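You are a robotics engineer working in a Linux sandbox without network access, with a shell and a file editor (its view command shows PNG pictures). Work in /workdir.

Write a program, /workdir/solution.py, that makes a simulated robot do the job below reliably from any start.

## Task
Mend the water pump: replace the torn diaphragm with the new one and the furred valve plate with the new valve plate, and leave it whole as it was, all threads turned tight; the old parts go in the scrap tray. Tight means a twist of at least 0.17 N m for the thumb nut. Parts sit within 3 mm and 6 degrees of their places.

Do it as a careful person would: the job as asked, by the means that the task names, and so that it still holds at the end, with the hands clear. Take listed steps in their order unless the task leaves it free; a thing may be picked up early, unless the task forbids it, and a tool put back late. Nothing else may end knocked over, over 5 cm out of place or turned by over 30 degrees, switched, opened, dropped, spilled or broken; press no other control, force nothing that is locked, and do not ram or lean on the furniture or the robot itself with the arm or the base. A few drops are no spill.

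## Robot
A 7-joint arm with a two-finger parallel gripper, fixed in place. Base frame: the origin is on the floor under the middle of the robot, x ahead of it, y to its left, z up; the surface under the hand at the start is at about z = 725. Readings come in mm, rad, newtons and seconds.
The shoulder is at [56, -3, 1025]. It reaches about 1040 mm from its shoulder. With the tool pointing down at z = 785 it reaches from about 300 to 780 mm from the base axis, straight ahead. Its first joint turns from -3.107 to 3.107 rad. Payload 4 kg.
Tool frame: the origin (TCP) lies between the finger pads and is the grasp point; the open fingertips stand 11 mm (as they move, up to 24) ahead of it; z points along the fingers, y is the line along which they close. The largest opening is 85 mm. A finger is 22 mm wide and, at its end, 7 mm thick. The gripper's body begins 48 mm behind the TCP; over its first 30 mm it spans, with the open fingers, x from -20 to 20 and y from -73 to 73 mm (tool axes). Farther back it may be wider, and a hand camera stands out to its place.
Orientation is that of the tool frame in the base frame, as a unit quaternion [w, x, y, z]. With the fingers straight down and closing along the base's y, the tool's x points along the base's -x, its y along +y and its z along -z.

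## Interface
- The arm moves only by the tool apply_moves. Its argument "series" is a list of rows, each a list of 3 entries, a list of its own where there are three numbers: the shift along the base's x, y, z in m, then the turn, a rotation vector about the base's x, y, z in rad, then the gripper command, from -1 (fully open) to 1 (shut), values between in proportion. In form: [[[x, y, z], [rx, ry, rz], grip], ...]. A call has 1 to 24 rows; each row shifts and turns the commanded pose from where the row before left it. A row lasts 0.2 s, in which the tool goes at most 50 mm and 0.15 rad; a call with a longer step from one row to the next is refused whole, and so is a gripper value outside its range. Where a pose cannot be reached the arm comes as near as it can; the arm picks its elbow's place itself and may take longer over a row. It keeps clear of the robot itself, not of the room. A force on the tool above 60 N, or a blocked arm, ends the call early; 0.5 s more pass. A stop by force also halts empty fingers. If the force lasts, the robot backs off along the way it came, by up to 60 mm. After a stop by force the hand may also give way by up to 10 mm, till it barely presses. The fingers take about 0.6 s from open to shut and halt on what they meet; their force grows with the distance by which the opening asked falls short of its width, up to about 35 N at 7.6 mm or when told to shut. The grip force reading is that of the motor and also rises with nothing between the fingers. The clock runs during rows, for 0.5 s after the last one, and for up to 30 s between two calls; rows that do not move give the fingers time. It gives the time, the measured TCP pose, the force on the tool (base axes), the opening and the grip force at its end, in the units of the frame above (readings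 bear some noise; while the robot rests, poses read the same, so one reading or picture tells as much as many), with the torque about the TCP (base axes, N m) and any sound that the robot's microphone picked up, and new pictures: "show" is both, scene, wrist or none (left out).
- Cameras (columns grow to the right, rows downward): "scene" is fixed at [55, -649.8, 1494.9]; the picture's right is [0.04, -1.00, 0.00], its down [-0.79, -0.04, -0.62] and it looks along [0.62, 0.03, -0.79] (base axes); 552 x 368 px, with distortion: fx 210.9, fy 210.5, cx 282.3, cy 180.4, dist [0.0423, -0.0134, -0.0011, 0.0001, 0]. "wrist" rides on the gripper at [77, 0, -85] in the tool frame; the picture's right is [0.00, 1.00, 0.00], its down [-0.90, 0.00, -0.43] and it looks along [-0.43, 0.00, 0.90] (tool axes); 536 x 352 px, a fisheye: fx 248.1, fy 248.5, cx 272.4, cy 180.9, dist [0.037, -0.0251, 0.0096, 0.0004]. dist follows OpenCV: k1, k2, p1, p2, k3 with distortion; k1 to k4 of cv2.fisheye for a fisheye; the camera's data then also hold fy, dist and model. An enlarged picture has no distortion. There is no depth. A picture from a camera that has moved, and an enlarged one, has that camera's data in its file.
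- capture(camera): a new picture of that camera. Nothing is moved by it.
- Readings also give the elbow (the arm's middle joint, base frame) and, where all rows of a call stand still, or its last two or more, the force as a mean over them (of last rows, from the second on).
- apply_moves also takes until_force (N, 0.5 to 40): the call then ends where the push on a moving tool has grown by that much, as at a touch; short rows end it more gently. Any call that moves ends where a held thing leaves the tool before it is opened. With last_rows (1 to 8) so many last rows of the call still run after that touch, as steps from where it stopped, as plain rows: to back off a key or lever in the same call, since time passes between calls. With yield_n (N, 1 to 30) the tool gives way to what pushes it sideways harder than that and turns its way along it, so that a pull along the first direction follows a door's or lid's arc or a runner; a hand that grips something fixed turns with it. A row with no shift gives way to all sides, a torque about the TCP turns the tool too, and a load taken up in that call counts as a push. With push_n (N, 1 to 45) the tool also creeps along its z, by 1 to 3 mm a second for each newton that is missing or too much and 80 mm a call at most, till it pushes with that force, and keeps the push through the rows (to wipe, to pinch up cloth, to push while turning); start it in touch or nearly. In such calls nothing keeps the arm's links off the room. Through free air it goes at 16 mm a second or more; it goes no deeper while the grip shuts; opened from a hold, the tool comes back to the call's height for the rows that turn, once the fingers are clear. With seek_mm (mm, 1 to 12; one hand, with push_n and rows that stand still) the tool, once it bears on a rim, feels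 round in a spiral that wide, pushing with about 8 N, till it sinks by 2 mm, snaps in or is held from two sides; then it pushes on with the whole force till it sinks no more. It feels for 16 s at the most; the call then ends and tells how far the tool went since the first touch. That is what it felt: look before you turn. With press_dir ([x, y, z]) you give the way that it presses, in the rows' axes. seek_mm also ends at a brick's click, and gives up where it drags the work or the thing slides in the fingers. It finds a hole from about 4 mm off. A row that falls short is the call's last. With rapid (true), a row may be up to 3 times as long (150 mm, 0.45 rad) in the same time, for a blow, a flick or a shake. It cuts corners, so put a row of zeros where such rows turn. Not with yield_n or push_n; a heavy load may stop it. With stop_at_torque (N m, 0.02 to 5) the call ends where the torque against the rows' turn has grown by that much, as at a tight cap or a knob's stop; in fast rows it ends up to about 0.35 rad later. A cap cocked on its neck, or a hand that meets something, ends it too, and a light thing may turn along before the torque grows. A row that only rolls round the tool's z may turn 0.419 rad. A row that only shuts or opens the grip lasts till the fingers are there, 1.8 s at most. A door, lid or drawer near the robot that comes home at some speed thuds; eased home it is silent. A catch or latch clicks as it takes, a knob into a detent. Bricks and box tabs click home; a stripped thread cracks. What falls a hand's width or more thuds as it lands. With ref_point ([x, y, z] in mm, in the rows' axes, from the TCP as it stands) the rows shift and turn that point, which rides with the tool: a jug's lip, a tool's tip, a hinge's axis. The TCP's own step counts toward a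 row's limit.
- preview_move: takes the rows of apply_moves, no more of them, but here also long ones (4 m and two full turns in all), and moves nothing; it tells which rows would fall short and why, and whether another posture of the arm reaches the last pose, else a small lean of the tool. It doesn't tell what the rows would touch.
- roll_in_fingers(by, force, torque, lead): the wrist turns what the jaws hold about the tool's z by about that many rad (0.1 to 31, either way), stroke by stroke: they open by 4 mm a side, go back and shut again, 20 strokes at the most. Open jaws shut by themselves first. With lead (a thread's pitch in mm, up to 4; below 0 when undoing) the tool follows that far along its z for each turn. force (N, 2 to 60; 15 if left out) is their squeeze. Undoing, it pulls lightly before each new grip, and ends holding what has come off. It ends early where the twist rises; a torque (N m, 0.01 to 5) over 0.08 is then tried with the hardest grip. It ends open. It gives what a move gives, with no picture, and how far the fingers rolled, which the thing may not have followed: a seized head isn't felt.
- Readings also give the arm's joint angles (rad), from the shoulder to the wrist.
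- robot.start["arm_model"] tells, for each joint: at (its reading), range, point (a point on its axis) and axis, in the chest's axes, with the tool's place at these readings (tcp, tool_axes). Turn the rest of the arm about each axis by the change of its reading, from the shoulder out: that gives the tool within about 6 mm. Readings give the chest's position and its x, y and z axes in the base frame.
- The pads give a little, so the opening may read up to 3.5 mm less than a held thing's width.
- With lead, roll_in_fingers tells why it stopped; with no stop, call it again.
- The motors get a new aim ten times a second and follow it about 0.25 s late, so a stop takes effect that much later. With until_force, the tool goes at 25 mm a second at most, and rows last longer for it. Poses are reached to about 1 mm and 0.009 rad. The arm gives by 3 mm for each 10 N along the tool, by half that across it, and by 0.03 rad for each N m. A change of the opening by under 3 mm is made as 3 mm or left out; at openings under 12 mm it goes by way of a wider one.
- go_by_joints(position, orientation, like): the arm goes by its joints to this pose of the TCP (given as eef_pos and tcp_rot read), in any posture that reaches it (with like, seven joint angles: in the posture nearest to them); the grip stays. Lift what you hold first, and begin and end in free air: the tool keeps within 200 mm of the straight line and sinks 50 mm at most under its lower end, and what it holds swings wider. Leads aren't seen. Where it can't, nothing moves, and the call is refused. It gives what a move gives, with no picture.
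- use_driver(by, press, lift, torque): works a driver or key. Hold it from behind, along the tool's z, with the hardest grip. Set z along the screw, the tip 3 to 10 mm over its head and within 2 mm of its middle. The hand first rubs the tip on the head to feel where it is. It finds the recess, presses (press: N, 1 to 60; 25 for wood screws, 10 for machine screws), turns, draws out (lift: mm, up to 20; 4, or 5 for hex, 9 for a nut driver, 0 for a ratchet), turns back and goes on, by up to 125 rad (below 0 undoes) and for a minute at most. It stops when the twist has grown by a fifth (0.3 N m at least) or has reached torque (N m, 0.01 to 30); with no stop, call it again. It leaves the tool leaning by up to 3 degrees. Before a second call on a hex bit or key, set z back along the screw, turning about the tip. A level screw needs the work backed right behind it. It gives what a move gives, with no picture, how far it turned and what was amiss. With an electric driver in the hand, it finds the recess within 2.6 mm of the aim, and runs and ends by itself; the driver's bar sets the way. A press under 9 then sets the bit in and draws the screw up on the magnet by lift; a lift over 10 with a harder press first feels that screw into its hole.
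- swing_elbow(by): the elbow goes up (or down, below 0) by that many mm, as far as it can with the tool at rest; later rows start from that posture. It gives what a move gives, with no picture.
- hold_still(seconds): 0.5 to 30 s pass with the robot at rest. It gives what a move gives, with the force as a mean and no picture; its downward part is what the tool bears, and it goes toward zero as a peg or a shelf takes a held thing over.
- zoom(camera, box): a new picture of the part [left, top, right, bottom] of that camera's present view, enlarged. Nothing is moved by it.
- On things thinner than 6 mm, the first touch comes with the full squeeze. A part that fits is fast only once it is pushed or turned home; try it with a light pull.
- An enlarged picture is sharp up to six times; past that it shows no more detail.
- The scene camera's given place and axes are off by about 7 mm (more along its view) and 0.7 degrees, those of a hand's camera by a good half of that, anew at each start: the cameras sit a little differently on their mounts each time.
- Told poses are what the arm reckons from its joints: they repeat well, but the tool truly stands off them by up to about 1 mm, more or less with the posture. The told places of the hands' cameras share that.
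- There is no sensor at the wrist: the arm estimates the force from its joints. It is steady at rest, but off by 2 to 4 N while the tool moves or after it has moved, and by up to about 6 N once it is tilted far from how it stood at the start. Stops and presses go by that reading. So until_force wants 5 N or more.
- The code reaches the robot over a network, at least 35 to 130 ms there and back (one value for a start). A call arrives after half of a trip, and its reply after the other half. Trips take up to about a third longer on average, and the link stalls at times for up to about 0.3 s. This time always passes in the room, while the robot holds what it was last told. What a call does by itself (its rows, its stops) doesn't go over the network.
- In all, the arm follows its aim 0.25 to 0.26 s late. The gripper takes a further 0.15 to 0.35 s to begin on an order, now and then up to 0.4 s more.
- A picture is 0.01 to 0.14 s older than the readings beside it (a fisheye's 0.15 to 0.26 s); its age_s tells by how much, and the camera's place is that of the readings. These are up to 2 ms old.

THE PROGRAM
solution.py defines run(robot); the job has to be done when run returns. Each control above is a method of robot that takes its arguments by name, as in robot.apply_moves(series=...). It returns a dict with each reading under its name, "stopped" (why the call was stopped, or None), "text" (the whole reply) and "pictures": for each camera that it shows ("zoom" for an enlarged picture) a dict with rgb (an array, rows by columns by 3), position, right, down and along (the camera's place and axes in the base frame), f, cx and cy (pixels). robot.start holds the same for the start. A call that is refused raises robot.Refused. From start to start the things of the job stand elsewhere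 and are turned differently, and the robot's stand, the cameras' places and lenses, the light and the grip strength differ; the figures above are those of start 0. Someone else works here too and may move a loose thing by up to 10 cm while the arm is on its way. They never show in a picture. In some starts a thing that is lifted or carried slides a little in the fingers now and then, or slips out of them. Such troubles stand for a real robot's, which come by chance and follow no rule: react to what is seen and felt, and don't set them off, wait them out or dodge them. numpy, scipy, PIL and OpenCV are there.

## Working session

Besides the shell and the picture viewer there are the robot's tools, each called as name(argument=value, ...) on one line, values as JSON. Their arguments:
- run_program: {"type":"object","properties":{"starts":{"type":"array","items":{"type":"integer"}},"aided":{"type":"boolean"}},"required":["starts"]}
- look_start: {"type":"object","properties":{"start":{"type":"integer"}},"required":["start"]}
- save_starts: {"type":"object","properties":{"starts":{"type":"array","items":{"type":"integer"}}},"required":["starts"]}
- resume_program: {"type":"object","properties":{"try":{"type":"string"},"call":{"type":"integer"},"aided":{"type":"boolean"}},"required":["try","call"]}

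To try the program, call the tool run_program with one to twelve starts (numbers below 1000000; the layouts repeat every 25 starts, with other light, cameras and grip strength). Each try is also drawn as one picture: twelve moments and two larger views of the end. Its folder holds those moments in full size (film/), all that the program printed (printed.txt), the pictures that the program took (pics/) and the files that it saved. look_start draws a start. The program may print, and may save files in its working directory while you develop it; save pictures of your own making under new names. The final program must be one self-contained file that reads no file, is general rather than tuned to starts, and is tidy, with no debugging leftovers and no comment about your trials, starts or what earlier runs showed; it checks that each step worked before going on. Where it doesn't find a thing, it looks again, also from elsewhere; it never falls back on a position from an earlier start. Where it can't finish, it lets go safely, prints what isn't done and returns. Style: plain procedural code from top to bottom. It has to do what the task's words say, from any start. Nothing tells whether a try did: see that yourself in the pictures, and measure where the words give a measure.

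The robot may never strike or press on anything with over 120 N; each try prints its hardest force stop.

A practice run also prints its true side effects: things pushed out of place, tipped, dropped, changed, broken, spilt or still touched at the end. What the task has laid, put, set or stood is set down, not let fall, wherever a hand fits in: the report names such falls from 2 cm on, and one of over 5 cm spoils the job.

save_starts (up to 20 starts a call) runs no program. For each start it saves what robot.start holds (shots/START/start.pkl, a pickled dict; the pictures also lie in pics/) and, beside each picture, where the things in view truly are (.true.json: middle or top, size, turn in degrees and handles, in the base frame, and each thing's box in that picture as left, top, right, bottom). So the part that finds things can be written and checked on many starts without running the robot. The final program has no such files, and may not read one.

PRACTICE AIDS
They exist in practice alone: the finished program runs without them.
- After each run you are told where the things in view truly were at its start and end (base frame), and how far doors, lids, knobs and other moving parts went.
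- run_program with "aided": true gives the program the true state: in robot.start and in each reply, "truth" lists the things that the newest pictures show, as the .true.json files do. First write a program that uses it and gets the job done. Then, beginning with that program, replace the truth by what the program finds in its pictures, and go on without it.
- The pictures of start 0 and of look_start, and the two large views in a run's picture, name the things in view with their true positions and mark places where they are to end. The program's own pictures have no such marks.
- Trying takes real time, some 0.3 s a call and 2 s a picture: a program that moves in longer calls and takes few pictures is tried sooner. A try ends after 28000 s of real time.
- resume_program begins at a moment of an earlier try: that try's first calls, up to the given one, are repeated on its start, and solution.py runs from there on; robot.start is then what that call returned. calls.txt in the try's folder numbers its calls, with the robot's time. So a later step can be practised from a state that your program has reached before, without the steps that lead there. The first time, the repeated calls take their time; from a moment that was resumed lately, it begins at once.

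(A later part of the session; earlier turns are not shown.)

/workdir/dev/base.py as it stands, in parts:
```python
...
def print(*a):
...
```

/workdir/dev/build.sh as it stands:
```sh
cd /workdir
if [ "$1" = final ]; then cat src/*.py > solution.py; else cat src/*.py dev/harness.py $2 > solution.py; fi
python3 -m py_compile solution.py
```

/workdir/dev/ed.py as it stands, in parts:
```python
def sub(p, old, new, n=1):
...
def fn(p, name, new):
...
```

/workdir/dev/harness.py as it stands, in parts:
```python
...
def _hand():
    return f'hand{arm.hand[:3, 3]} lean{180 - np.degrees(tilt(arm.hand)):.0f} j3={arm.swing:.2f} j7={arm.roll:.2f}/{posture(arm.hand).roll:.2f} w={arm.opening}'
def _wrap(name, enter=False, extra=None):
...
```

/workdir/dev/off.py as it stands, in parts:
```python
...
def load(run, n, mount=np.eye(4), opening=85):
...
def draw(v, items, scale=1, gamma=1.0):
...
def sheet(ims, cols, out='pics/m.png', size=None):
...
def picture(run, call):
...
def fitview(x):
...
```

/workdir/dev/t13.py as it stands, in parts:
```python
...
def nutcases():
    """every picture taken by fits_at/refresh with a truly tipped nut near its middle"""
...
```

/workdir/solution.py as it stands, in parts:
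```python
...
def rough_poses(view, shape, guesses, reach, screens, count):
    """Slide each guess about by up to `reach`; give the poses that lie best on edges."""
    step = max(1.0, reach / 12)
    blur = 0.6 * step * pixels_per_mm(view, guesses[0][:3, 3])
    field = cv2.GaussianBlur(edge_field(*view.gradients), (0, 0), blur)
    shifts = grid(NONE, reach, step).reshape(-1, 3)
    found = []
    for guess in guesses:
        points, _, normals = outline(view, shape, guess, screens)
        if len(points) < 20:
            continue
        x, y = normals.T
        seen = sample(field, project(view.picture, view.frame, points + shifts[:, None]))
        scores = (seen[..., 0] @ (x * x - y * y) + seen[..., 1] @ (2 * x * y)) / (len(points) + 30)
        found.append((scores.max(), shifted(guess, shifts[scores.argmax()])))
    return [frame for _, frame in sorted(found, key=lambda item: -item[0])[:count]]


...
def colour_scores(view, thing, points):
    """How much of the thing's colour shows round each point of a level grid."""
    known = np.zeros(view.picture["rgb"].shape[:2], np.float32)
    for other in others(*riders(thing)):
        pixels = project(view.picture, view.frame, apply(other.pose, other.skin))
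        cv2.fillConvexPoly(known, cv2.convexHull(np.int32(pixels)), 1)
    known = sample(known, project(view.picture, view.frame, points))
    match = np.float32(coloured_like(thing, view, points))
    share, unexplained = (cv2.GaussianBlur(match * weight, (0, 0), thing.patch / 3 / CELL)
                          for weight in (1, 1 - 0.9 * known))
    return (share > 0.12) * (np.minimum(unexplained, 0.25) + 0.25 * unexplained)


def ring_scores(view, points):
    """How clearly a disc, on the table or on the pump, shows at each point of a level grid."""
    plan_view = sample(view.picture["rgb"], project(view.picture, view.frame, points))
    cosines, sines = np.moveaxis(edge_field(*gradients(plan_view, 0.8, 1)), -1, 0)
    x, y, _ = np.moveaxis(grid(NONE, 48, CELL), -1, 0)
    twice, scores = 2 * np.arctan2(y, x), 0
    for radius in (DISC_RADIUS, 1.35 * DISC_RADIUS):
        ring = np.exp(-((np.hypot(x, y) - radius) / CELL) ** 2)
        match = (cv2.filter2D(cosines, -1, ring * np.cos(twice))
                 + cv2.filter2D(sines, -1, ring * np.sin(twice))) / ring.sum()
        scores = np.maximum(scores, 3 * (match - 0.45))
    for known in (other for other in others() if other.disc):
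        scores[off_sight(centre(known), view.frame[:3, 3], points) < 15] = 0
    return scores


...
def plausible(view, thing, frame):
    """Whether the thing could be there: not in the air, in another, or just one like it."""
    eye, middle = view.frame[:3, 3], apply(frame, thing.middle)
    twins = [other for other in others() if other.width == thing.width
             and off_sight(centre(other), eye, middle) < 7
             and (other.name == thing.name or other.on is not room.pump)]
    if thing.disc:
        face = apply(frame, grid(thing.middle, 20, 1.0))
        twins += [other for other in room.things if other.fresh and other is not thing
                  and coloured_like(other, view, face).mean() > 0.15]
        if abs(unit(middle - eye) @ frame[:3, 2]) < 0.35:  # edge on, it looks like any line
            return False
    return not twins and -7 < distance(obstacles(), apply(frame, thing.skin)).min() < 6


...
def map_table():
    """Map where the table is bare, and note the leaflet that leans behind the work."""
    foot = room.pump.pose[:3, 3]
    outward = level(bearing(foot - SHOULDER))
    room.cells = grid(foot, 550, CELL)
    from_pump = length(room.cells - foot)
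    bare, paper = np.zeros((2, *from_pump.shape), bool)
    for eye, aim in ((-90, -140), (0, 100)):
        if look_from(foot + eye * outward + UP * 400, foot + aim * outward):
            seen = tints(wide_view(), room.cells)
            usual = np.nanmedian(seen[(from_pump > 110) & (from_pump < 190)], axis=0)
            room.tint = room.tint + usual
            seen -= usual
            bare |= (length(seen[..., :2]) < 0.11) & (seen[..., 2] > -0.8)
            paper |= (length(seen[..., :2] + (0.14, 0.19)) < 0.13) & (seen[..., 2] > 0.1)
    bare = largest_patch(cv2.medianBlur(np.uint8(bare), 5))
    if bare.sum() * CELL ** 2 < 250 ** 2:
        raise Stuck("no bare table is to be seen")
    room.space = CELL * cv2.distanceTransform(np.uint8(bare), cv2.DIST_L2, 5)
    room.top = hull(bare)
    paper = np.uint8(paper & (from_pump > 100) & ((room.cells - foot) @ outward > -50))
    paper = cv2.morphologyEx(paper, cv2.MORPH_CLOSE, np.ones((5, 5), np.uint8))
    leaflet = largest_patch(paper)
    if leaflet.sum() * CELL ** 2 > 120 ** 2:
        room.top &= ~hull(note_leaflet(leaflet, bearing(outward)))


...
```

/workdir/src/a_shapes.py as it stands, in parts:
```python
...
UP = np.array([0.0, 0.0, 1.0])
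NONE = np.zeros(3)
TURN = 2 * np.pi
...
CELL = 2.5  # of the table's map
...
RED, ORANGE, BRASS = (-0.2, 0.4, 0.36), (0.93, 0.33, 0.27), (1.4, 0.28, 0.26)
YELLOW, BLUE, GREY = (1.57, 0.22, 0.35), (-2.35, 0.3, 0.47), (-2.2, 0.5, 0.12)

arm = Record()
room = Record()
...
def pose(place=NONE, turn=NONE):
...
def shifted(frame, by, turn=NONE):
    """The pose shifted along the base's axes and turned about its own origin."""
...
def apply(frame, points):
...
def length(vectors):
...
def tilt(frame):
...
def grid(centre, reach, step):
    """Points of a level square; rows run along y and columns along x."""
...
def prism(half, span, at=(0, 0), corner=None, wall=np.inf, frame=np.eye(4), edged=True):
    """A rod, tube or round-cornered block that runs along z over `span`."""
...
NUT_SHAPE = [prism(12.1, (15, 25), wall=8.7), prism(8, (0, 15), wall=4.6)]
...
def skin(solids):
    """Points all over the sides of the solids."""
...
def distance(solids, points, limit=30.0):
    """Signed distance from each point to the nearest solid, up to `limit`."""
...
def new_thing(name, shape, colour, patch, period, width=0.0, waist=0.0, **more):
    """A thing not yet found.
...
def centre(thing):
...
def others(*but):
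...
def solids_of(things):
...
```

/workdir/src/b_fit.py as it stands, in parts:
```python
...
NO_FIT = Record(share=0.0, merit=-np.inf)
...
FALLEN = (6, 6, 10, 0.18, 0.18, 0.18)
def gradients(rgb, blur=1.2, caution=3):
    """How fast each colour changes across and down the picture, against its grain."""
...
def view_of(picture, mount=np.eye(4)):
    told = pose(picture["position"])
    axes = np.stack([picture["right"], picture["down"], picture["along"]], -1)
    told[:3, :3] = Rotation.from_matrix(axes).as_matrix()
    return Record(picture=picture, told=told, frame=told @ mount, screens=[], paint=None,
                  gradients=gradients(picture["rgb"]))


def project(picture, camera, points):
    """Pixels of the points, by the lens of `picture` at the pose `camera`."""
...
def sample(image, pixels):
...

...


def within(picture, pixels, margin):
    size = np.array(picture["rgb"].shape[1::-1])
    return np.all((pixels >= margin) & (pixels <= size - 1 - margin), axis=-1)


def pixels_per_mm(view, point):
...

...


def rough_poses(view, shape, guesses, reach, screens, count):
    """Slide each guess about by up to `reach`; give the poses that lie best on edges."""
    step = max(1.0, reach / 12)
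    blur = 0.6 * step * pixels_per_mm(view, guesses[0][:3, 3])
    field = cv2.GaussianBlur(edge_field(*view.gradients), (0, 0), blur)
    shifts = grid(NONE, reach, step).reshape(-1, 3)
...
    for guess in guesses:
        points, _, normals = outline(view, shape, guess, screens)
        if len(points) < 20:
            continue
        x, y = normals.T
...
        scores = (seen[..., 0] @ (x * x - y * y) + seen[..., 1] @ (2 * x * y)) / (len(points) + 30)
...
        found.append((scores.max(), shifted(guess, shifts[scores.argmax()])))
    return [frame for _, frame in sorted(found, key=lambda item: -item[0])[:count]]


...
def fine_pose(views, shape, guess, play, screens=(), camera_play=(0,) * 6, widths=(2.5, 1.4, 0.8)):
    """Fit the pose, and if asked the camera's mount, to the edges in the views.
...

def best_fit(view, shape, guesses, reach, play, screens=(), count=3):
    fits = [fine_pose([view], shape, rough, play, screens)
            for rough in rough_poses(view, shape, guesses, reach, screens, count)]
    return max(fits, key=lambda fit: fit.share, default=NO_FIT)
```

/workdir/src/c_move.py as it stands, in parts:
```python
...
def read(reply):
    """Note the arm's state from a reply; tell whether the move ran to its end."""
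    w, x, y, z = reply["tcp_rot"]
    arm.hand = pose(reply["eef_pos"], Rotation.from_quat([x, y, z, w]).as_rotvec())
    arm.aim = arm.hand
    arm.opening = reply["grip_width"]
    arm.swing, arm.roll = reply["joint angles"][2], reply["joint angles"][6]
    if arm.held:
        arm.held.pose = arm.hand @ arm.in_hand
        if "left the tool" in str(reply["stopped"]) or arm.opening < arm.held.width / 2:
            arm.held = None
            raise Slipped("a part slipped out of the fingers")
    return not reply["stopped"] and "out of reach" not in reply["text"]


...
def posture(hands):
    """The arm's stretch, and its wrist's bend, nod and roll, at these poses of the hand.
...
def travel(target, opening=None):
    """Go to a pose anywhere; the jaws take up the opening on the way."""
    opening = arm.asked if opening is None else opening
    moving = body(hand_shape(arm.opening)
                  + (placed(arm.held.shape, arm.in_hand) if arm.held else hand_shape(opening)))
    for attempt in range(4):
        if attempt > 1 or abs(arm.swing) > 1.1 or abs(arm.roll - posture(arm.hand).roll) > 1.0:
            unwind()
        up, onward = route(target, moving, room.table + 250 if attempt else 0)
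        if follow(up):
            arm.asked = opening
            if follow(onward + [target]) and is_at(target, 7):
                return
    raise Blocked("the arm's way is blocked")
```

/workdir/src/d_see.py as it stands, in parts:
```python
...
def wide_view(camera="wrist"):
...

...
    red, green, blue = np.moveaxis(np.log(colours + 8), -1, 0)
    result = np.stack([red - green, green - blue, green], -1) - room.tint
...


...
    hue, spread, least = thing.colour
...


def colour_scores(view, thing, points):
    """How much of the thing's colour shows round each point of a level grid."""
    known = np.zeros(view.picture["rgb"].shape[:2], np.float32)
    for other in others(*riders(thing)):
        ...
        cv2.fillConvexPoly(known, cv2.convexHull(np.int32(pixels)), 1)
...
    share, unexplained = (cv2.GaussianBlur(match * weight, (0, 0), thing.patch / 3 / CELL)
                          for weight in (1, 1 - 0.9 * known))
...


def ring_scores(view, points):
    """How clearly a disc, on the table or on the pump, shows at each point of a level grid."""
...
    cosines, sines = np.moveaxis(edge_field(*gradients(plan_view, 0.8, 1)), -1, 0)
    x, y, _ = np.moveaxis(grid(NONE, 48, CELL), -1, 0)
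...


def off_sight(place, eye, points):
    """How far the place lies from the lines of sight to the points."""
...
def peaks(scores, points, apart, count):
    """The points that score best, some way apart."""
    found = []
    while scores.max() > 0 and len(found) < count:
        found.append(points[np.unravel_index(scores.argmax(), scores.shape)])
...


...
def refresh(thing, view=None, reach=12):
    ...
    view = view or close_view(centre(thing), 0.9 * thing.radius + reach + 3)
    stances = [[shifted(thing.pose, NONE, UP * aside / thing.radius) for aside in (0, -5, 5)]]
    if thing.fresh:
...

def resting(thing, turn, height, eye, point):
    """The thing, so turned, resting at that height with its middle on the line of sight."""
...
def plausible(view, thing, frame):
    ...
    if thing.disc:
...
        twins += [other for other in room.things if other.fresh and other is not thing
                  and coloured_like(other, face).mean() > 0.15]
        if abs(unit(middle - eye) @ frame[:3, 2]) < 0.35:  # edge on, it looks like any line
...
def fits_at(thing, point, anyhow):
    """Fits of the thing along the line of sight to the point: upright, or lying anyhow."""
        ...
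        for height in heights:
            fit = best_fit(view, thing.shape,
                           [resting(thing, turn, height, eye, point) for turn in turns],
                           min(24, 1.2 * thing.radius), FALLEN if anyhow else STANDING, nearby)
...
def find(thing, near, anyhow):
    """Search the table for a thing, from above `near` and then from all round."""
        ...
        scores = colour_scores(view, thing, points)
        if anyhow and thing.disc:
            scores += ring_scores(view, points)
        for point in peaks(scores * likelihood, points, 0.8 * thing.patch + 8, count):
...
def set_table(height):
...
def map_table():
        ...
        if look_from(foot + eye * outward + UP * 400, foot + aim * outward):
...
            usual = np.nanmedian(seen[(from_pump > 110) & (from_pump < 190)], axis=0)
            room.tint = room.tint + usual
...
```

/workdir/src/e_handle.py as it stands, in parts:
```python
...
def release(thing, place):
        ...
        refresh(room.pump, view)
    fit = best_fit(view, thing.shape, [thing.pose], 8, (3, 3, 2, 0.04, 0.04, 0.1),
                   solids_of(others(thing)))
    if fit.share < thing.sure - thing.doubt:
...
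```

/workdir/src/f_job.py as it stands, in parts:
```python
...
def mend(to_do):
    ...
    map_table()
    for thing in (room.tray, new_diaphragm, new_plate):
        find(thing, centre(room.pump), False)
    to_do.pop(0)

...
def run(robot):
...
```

View /workdir/pics/m.png

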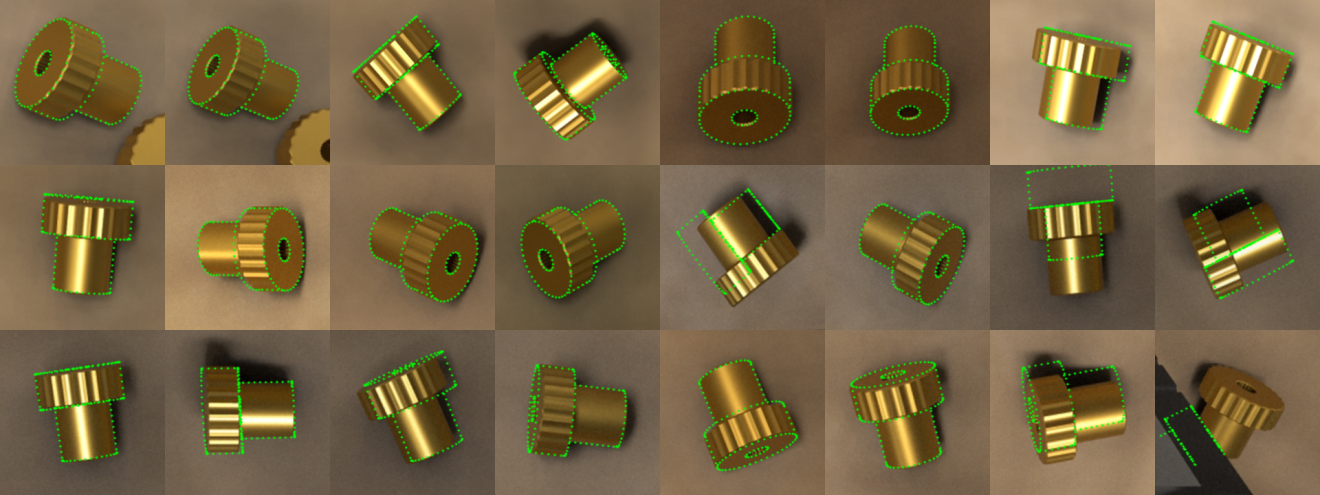

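```bash
cd /workdir && python3 - <<'E'
exec(open('dev/ed.py').read())
C='src/c_move.py'; D='src/d_see.py'; H='src/e_handle.py'; A='src/a_shapes.py'; J='src/f_job.py'; B='src/b_fit.py'
fn(D,'tints','''
def tints(rgb):
    """Redness, yellowness and brightness of each pixel, against those of the table."""
    colours = cv2.blur(rgb.astype(np.float32), (3, 3))
    red, green, blue = np.moveaxis(np.log(colours + 8), -1, 0)
    result = np.stack([red - green, green - blue, green], -1) - room.tint
    return np.where(colours.max(-1, keepdims=True) > 40, result, np.nan)
''')
fn(D,'coloured_like','''
def coloured_like(thing, rgb):
    hue, spread, least = thing.colour
    red, yellow, _ = np.moveaxis(tints(rgb), -1, 0)
    return np.float32((np.abs(np.arctan2(yellow, red) - hue) < spread)
                      & (np.hypot(red, yellow) > least))
''')
sub(B,'''def within(picture''','''def seen_at(view, image, points):
    return sample(image, project(view.picture, view.frame, points))


def within(picture''')
sub(D,'''    known = sample(known, project(view.picture, view.frame, points))
    match = np.float32(coloured_like(thing, view, points))
''','''    known = seen_at(view, known, points)
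    match = coloured_like(thing, seen_at(view, view.picture["rgb"], points))
''')
sub(D,'''plan_view = sample(view.picture["rgb"], project(view.picture, view.frame, points))''','''plan_view = seen_at(view, view.picture["rgb"], points)''')
sub(D,'''        face = apply(frame, grid(thing.middle, 20, 1.0))
''','''        face = seen_at(view, view.picture["rgb"], apply(frame, grid(thing.middle, 20, 1.0)))
''')
sub(D,'coloured_like(other, view, face)','coloured_like(other, face)')
sub(D,'''            seen = tints(wide_view(), room.cells)
''','''            view = wide_view()
            seen = tints(seen_at(view, view.picture["rgb"], room.cells))
''')
sub(B,'screens=[],\n                  gradients','screens=[], paint=None,\n                  gradients')
sub(B,'''def rough_poses(''','''def cover(view, points):
    """What share of each row of points has the colour that the view is searched for."""
    return 0.0 if view.paint is None else seen_at(view, view.paint, points).mean(-1)


def rough_poses(''')
sub(B,'''    found = []
    for guess in guesses:''','''    surface, found = skin(shape), []
    for guess in guesses:''')
sub(B,'''        seen = sample(field, project(view.picture, view.frame, points + shifts[:, None]))
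''','''        seen = seen_at(view, field, points + shifts[:, None])
''')
sub(B,'''        found.append((scores.max()''','''        if view.paint is not None:
            scores += cover(view, apply(guess, surface) + shifts[:, None])
        found.append((scores.max()''')
E
cd dev; cat > t14.py <<'E'
from off import *
import re
def runtint(run):
    caps = [int(l.split()[0]) for l in open(f'{run}/calls.txt') if l.split()[-1] == 'capture']
    L = open(f'{run}/log.txt').read().split('\n'); num = lambda l: int(l.split()[1][1:]); at = lambda l: np.array(re.findall(r'at\[([^\]]*)\]', l)[0].split(), float)
    pump = at(next(l for l in L if '- calibrate' in l)) * (1, 1, 0) + UP * 725; c = max(k for k in caps if k <= num(next(l for l in L if 'map_table' in l)))
    room.tint = np.zeros(3); pts = grid(pump, 200, CELL); d = length(pts - pump); v = view_of(picture(run, c)); room.tint = np.nanmedian(tints(seen_at(v, v.picture['rgb'], pts))[(d > 110) & (d < 190)], axis=0)
if __name__ == '__main__':
    cs = pickle.load(open('/tmp/nutcases.pkl', 'rb'))
    room.things = []; set_table(725); nut = new_thing("thumb nut", NUT_SHAPE, BRASS, 25, 0, 24.5, 20, lying=1.31); ims = []
    for x in [c for c in cs if c.true and c.true.get('tilt', 0) in range(72, 79)]:
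        runtint(x.run); v = fitview(x); eye = v.frame[:3, 3]; v.paint = coloured_like(nut, v.picture['rgb'])
        g = [resting(nut, pose(turn=UP * h) @ pose(turn=[1.31, 0, 0]), 725, eye, x.point) for h in np.arange(0, TURN, .22)]
        fs = [fine_pose([v], nut.shape, r, FALLEN) for r in rough_poses(v, nut.shape, g, 21, (), 3)]; cv = [float(cover(v, apply(f.pose, nut.skin)[None])[0]) for f in fs]; k = int(np.argmax([f.share + c for f, c in zip(fs, cv)]))
        print(x.run[-12:], x.call, ' '.join(f'{f.share:.2f}/{c:.2f}' for f, c in zip(fs, cv)), f'tilt {np.degrees(tilt(fs[k].pose)):.0f}')
        v.picture['rgb'] = v.picture['rgb'].copy(); v.picture['rgb'][v.paint > 0, 2] = 160
        im = draw(v, [(nut.shape, fs[k].pose)]); c = project(v.picture, v.frame, np.array(x.true['centre'], float)).astype(int); ims.append(cv2.getRectSubPix(im, (240, 240), (float(c[0]), float(c[1]))))
    sheet(ims, 8, size=165)
E
python3 t14.py
```

```text
/012_start53 392 0.69/0.86 0.68/0.83 0.33/0.79 tilt 75
/012_start53 401 0.70/0.87 0.69/0.87 0.30/0.80 tilt 75
/012_start56 441 0.62/0.71 0.68/0.73 0.31/0.67 tilt 77
/012_start56 453 0.68/0.73 0.65/0.78 0.41/0.62 tilt 73
/012_start58 452 0.61/0.89 0.62/0.88 0.63/0.90 tilt 76
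/012_start58 461 0.62/0.93 0.57/0.92 0.63/0.91 tilt 76
/013_start53 156 0.41/0.58 0.74/0.54 0.38/0.50 tilt 80
/013_start53 162 0.80/0.60 0.74/0.59 0.36/0.56 tilt 79
/013_start77 118 0.69/0.67 0.69/0.64 0.37/0.67 tilt 79
/013_start79 202 0.62/0.86 0.61/0.81 0.50/0.60 tilt 74
/013_start80 465 0.62/0.90 0.65/0.89 0.46/0.82 tilt 75
/013_start84 208 0.68/0.89 0.70/0.89 0.69/0.89 tilt 76
/013_start85 75 0.59/0.68 0.49/0.64 0.34/0.55 tilt 74
/013_start85 81 0.61/0.79 0.59/0.78 0.30/0.74 tilt 72
/013_start85 202 0.44/0.67 0.37/0.52 0.29/0.70 tilt 78
/013_start85 209 0.66/0.65 0.42/0.55 0.63/0.50 tilt 78
/013_start85 215 0.61/0.67 0.59/0.70 0.30/0.61 tilt 78
/013_start85 222 0.73/0.68 0.69/0.62 0.39/0.59 tilt 79
/013_start85 429 0.56/0.78 0.34/0.65 0.41/0.57 tilt 75
/013_start85 761 0.59/0.79 0.55/0.81 0.33/0.67 tilt 79
019_start100 462 0.64/0.86 0.37/0.74 0.60/0.84 tilt 76
019_start109 81 0.57/0.82 0.41/0.77 0.32/0.73 tilt 78
019_start109 88 0.59/0.76 0.64/0.70 0.41/0.65 tilt 75
019_start109 98 0.36/0.75 0.40/0.81 0.31/0.79 tilt 70
```

View /workdir/pics/m.png

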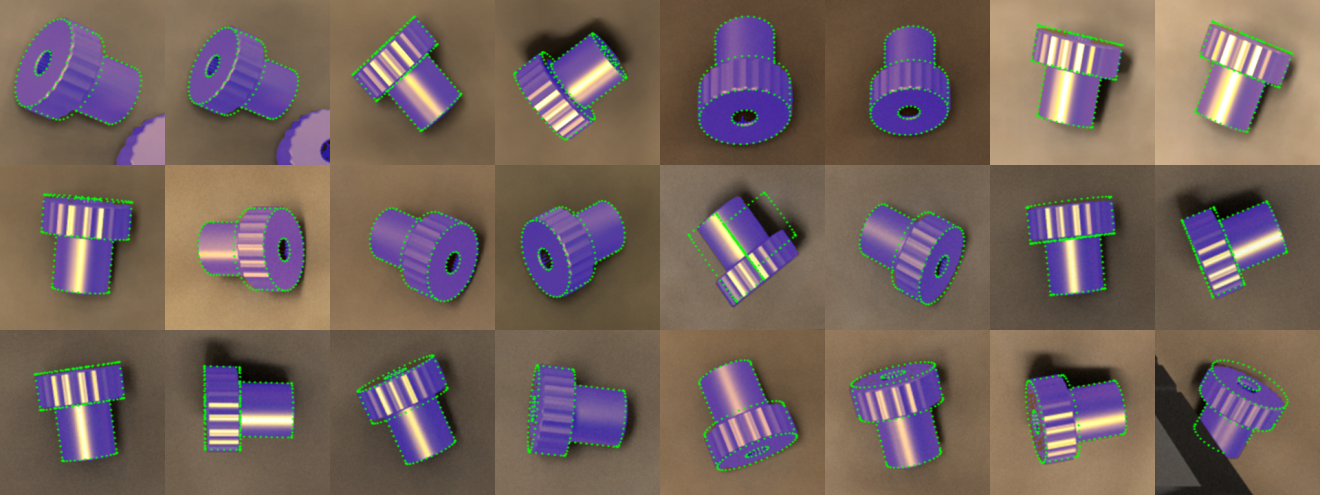

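```bash
cd /workdir/dev; cat > t15.py <<'E'
from t14 import *
cs = [c for c in pickle.load(open('/tmp/nutcases.pkl', 'rb')) if c.true and c.true.get('tilt', 0) in range(72, 79)]
room.things = []; set_table(725); nut = new_thing("thumb nut", NUT_SHAPE, BRASS, 25, 0, 24.5, 20, lying=1.31)
def grads(rgb, k, blur):
    shade = cv2.GaussianBlur(np.log(rgb.astype(np.float32) + 30), (0, 0), blur); shade -= k * shade.mean(-1, keepdims=True)
    a, d = cv2.Sobel(shade, -1, 1, 0), cv2.Sobel(shade, -1, 0, 1); g = 0.02 * (1 - k) + 3 * np.median(np.sqrt((a ** 2 + d ** 2).sum(-1))); return a / g, d / g
for mode in sys.argv[1:]:
    out = []; ims = []
    for x in cs:
        runtint(x.run); v = fitview(x); eye = v.frame[:3, 3]; rgb = v.picture['rgb']; m = coloured_like(nut, rgb)
        n = int(4 * pixels_per_mm(v, x.point)); m = cv2.morphologyEx(m, cv2.MORPH_CLOSE, cv2.getStructuringElement(cv2.MORPH_ELLIPSE, (n | 1, n | 1)))
        if 'c' in mode: v.paint = m
        if 'k' in mode: v.gradients = grads(rgb, 0.8, 1.5)
        if 'p' in mode: v.gradients = gradients(rgb + m[..., None] * np.float32([150, 150, 250]))
        if 'q' in mode: v.gradients = gradients(rgb + m[..., None] * np.float32([500, 500, 500]))
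        g = [resting(nut, pose(turn=UP * h) @ pose(turn=[1.31, 0, 0]), 725, eye, x.point) for h in np.arange(0, TURN, .22)]
        fs = [fine_pose([v], nut.shape, r, FALLEN) for r in rough_poses(v, nut.shape, g, 21, (), 3)]; f = max(fs, key=lambda f: f.share)
        e = off_sight(np.array(x.true['centre']), eye, apply(f.pose, nut.middle)); v.paint = m
        out.append((f.share, e, float(cover(v, apply(f.pose, nut.skin)[None])[0]), np.degrees(tilt(f.pose))))
        im = draw(v, [(nut.shape, f.pose)]); c = project(v.picture, v.frame, np.array(x.true['centre'], float)).astype(int); ims.append(cv2.getRectSubPix(im, (240, 240), (float(c[0]), float(c[1]))))
    o = np.array(out); print(mode, 'share', np.sort(o[:, 0])[[0, 1, 2, 12]], 'err', np.sort(o[:, 1])[[12, -4, -3, -2, -1]], 'cover', np.sort(o[:, 2])[[0, 1, 2, 12]], 'tilt', np.sort(o[:, 3])[[0, 1, -2, -1]], flush=True)
    sheet(ims, 8, f'pics/m_{mode}.png', size=165)
E
(python3 t15.py c k ck > /tmp/a.txt & python3 t15.py p cp q > /tmp/b.txt; wait; cat /tmp/a.txt /tmp/b.txt)
```

```text
c share [0.4  0.44 0.56 0.64] err [1.03 1.48 1.5  1.65 2.1 ] cover [0.71 0.72 0.73 0.83] tilt [69.55 72.46 79.27 79.89]
k share [0.38 0.42 0.47 0.65] err [ 1.41  5.56  9.91 13.76 13.85] cover [0.37 0.38 0.55 0.83] tilt [65.53 72.7  81.38 85.27]
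ck share [0.47 0.57 0.6  0.67] err [0.89 1.58 1.76 2.15 2.62] cover [0.71 0.72 0.73 0.83] tilt [73.93 74.77 79.52 80.09]
p share [0.35 0.46 0.47 0.61] err [ 1.22  5.65  6.89 13.39 24.79] cover [0.03 0.38 0.55 0.81] tilt [73.27 73.59 80.74 82.78]
cp share [0.42 0.48 0.52 0.64] err [0.86 1.52 1.52 2.2  2.31] cover [0.71 0.76 0.76 0.81] tilt [73.47 73.59 79.61 82.78]
q share [0.46 0.48 0.49 0.6 ] err [ 0.82  2.2   2.45  6.02 24.79] cover [0.03 0.57 0.66 0.8 ] tilt [73.09 73.51 80.86 83.24]
```

```bash
cd /workdir; python3 - <<'E'
import cv2, numpy as np, glob
ims=[]
for f in sorted(glob.glob('runs/019_*/map.png')):
    m=cv2.imread(f); im=np.zeros_like(m); im[m[...,1]>0]=(0,0,200); im[m[...,0]>0]=(200,200,200); im[m[...,2]>0]=(0,200,0); cv2.putText(im,f[14:17],(5,25),0,.8,(0,255,255)); ims.append(cv2.resize(im,(300,300)))
cv2.imwrite('pics/m.png',np.vstack([np.hstack(ims[k:k+4]) for k in (0,4,8)]))
E
```

```text
(no output)
```

View /workdir/pics/m.png

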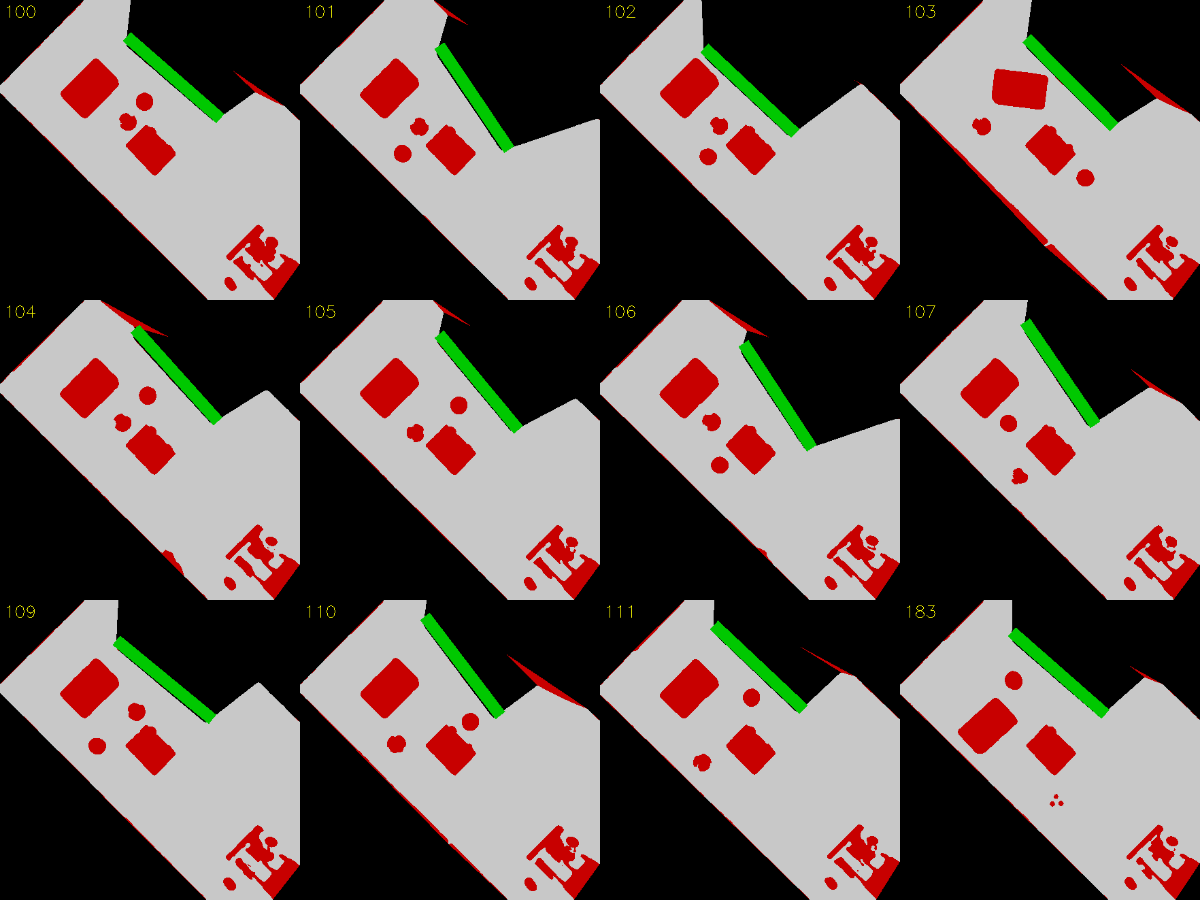

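```bash
cd /workdir && python3 - <<'E'
exec(open('dev/ed.py').read())
C='src/c_move.py'; D='src/d_see.py'; H='src/e_handle.py'; A='src/a_shapes.py'; J='src/f_job.py'; B='src/b_fit.py'
fn(B,'gradients','''
def gradients(rgb, blur=1.2, caution=3, dimming=0.0):
    """How fast each colour changes across and down the picture, against its grain.

    Changes of mere brightness count less by the share `dimming`.
    """
    shade = cv2.GaussianBlur(np.log(rgb.astype(np.float32) + 30), (0, 0), blur)
    shade -= dimming * shade.mean(-1, keepdims=True)
    across, down = cv2.Sobel(shade, -1, 1, 0), cv2.Sobel(shade, -1, 0, 1)
    grain = 0.02 * (1 - dimming) + caution * np.median(np.sqrt((across ** 2 + down ** 2).sum(-1)))
    return across / grain, down / grain
''')
fn(B,'cover','''
def cover(view, points):
    """What share of each row of points has the colour that the view is searched for."""
    return seen_at(view, view.paint, points).mean(-1)
''')
fn(B,'best_fit','''
def best_fit(view, shape, guesses, reach, play, screens=(), count=3):
    fits = [fine_pose([view], shape, rough, play, screens)
            for rough in rough_poses(view, shape, guesses, reach, screens, count)]
    if view.paint is not None:
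        fits = [fit for fit in fits
                if fit.share and cover(view, apply(fit.pose, skin(shape)[None])) > 0.55]
    return max(fits, key=lambda fit: fit.share, default=NO_FIT)
''')
sub(D,'''def colour_scores(''','''def unglinted(view, thing, slope):
    """For brass on its side, the view with more heed to colour than to glints and shadows."""
    if thing.colour is not BRASS or abs(slope - TURN / 4) > 1.4:
        return view
    rgb = view.picture["rgb"]
    brush = cv2.getStructuringElement(cv2.MORPH_ELLIPSE, (21, 21))
    return Record(**{**vars(view), "gradients": gradients(rgb, 1.5, dimming=0.8),
                     "paint": cv2.morphologyEx(coloured_like(thing, rgb), cv2.MORPH_CLOSE, brush)})


def colour_scores(''')
sub(D,'''    stances = [[shifted(thing.pose, NONE''','''    view = unglinted(view, thing, tilt(thing.pose))
    stances = [[shifted(thing.pose, NONE''')
sub(D,'''            fit = best_fit(view, thing.shape,
                           [resting''','''            fit = best_fit(unglinted(view, thing, slopes[0]), thing.shape,
                           [resting''')
sub(H,'''    fit = best_fit(view, thing.shape, [thing.pose], 8, (3, 3, 2, 0.04, 0.04, 0.1),
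                   solids_of(others(thing)))''','''    fit = best_fit(unglinted(view, thing, tilt(thing.pose)), thing.shape, [thing.pose], 8,
                   (3, 3, 2, 0.04, 0.04, 0.1), solids_of(others(thing)))''')
sub(D,'''        if anyhow and thing.disc:
''','''        if thing.disc and any(other.fresh for other in others()):
''')
sub(J,'for thing in (room.tray, new_diaphragm, new_plate):\n        find(thing, centre(room.pump), False)\n','for thing in (room.tray, new_plate, new_diaphragm):\n        find(thing, centre(room.pump), False)\n    fence_clutter()\n')
sub(A,'(-2.35, 0.3, 0.47)','(-2.45, 0.42, 0.45)')
open(D,'a').write('''
def fence_clutter():
    """Stand a box over what else is on the table, to be neither searched nor reached into."""
    strange = room.top & (room.space == 0) & (length(room.cells - centre(room.pump)) > 300)
    for thing in others():
        strange &= length(room.cells - centre(thing)) > thing.radius + 40
    strange = cv2.morphologyEx(np.uint8(strange), cv2.MORPH_OPEN, np.ones((5, 5), np.uint8))
    strange = cv2.morphologyEx(strange, cv2.MORPH_CLOSE, np.ones((21, 21), np.uint8))
    for contour in cv2.findContours(strange, cv2.RETR_EXTERNAL, cv2.CHAIN_APPROX_SIMPLE)[0]:
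        (column, row), size, degrees = cv2.minAreaRect(contour)
        if min(size) * CELL > 80 and cv2.contourArea(contour) > 0.4 * np.prod(size):
            middle = room.cells[0, 0] + CELL * np.array([column, row, 0])
            room.furniture.append(prism(np.array(size) * CELL / 2, (0, 100), corner=0.5,
                                        frame=pose(middle, UP * np.radians(degrees))))
    room.top &= distance(room.furniture, room.cells + UP * 10) > 0

''')
sub(C,'''    arm.swing, arm.roll = reply["joint angles"][2], reply["joint angles"][6]
''','''    arm.roll = reply["joint angles"][6]
''')
sub(C,'attempt > 1 or abs(arm.swing) > 1.1 or abs(arm.roll - posture(arm.hand).roll) > 1.0:','attempt > 1 or abs(arm.roll - posture(arm.hand).roll) > (1.6 if arm.held else 1.1):')
sub('dev/harness.py','j3={arm.swing:.2f} ','')
E
cd dev; cat > t16.py <<'E'
from t14 import *
import off
cs = pickle.load(open('/tmp/nutcases.pkl', 'rb'))[int(sys.argv[1])::2]
room.things = []; set_table(725); nut = new_thing("thumb nut", NUT_SHAPE, BRASS, 25, 0, 24.5, 20, lying=1.31); nut.sure = 0.4; R = []
for x in cs:
    runtint(x.run); v = fitview(x); off.close_view = lambda *a: v
    set_table(725); room.furniture += list(x.args[2]); off.solids_of = lambda t, s=list(x.args[2]): s
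    fs = fits_at(nut, x.point, True); f = max(fs, key=lambda f: f.merit, default=None)
    if x.true: print('T', x.run[-12:], x.call, x.true.get('tilt', 0), *([f'{f.share:.2f} m{f.merit:.0f} tilt {np.degrees(tilt(f.pose)):.0f} err {length(apply(f.pose, nut.middle) - x.true["centre"]):.1f}'] if f else ['0.00']))
    elif f and max(g.share for g in fs) > 0.5: print('F', x.run[-12:], x.call, x.point[:2], [f'{g.share:.2f} m{g.merit:.0f} t{np.degrees(tilt(g.pose)):.0f}' for g in fs if g.share > .5])
E
(python3 t16.py 0 > /tmp/a.txt & python3 t16.py 1 > /tmp/b.txt; wait; cat /tmp/a.txt /tmp/b.txt | grep ^T | sort -k5 | awk 'NR<=14 || $10>3.5'; cat /tmp/a.txt /tmp/b.txt | grep -v ^T)
```

```text
Traceback (most recent call last):
Traceback (most recent call last):
  File "/workdir/dev/t16.py", line 8, in <module>
    fs = fits_at(nut, x.point, True); f = max(fs, key=lambda f: f.merit, default=None)
  File "/workdir/dev/t16.py", line 8, in <module>
    fs = fits_at(nut, x.point, True); f = max(fs, key=lambda f: f.merit, default=None)
  File "<string>", line 841, in fits_at
  File "<string>", line 841, in fits_at
  File "<string>", line 294, in obstacles
  File "<string>", line 294, in obstacles
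AttributeError: 'types.SimpleNamespace' object has no attribute 'held'
AttributeError: 'types.SimpleNamespace' object has no attribute 'held'
```

```bash
cd /workdir/dev; sed -i 's/^room.things = \[\]; set_table/arm.held = None; room.things = []; set_table/' t16.py; (python3 t16.py 0 > /tmp/a.txt & python3 t16.py 1 > /tmp/b.txt; wait; cat /tmp/a.txt /tmp/b.txt | grep ^T | sort -k5 | awk 'NR<=14 || $10>3.5'; cat /tmp/a.txt /tmp/b.txt | grep -v ^T)
```

```text
T 019_start109 98 75 0.44 m4 tilt 75 err 2.4
T /013_start82 263 104 0.59 m28 tilt 105 err 1.4
T /013_start82 233 104 0.59 m29 tilt 105 err 1.4
T /013_start82 221 104 0.60 m25 tilt 104 err 0.5
T /013_start82 144 104 0.60 m30 tilt 105 err 1.5
T /013_start82 172 104 0.60 m30 tilt 105 err 1.5
T /013_start82 198 104 0.60 m30 tilt 105 err 1.5
T /013_start82 124 104 0.61 m32 tilt 105 err 1.5
T /013_start82 166 104 0.61 m32 tilt 105 err 1.5
T /013_start82 130 104 0.61 m32 tilt 105 err 1.6
T /013_start82 159 104 0.62 m27 tilt 108 err 0.4
T /013_start82 251 104 0.62 m32 tilt 105 err 1.2
T /013_start82 206 104 0.62 m33 tilt 104 err 1.9
T /013_start82 178 104 0.62 m33 tilt 105 err 1.4
T /013_start85 853 0 0.87 m45 tilt 12 err 3.7
F /012_start53 394 [ 475.23 -505.79] ['0.53 m15 t0']
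F /013_start85 204 [ 209.4  -609.49] ['0.60 m31 t110']
F 019_start109 100 [ 103.72 -615.07] ['0.64 m26 t0']
F /012_start53 395 [ 482.72 -533.28] ['0.57 m19 t0']
F /012_start56 446 [ 298.46 -606.87] ['0.61 m13 t0', '0.67 m30 t0', '0.69 m12 t0', '0.62 m11 t150']
F /012_start58 457 [ 110.82 -570.71] ['0.50 m16 t75']
F /012_start58 459 [  95.8  -545.67] ['0.51 m17 t75']
F /013_start82 160 [ 303.94 -325.64] ['0.56 m20 t108']
F /013_start85 203 [ 229.35 -629.45] ['0.65 m38 t110']
F /013_start86 118 [ 346.45 -554.04] ['0.78 m36 t0', '0.78 m37 t0', '0.77 m35 t18', '0.76 m33 t18']
F 019_start109 84 [ 311.33 -542.5 ] ['0.61 m24 t0', '0.53 m4 t75']
F 019_start109 123 [  51.28 -577.44] ['0.51 m9 t115']
F 019_start109 125 [  83.79 -619.95] ['0.57 m18 t115']
```

```bash
cd /workdir && ls && ls src dev && wc -l src/*.py && cat dev/build.sh
```

```text
__pycache__
dev
pics
runs
shots
solution.py
src
start0
dev:
after.sh
base.py
build.sh
cl.sh
e1.py
e2.py
e3.py
e4.py
e5.py
e6.py
e7.py
ed.py
fix.pkl
harness.py
lg.sh
mont.py
mounts.pkl
off.py
stat.py
t1.py
t10.py
t11.py
t12.py
t13.py
t14.py
t15.py
t16.py
t2.py
t3.py
t4.py
t5.py
t6.py
t7.py
t8.py
t9.py
tail.sh
v0.py
v1.py
x_drop.py
x_flip.py
x_short.py
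x_tight.py

src:
a_shapes.py
b_fit.py
c_move.py
d_see.py
e_handle.py
f_job.py
  315 src/a_shapes.py
  179 src/b_fit.py
  170 src/c_move.py
  428 src/d_see.py
  379 src/e_handle.py
  264 src/f_job.py
 1735 total
cd /workdir
if [ "$1" = final ]; then cat src/*.py > solution.py; else cat src/*.py dev/harness.py $2 > solution.py; fi
python3 -m py_compile solution.py
```

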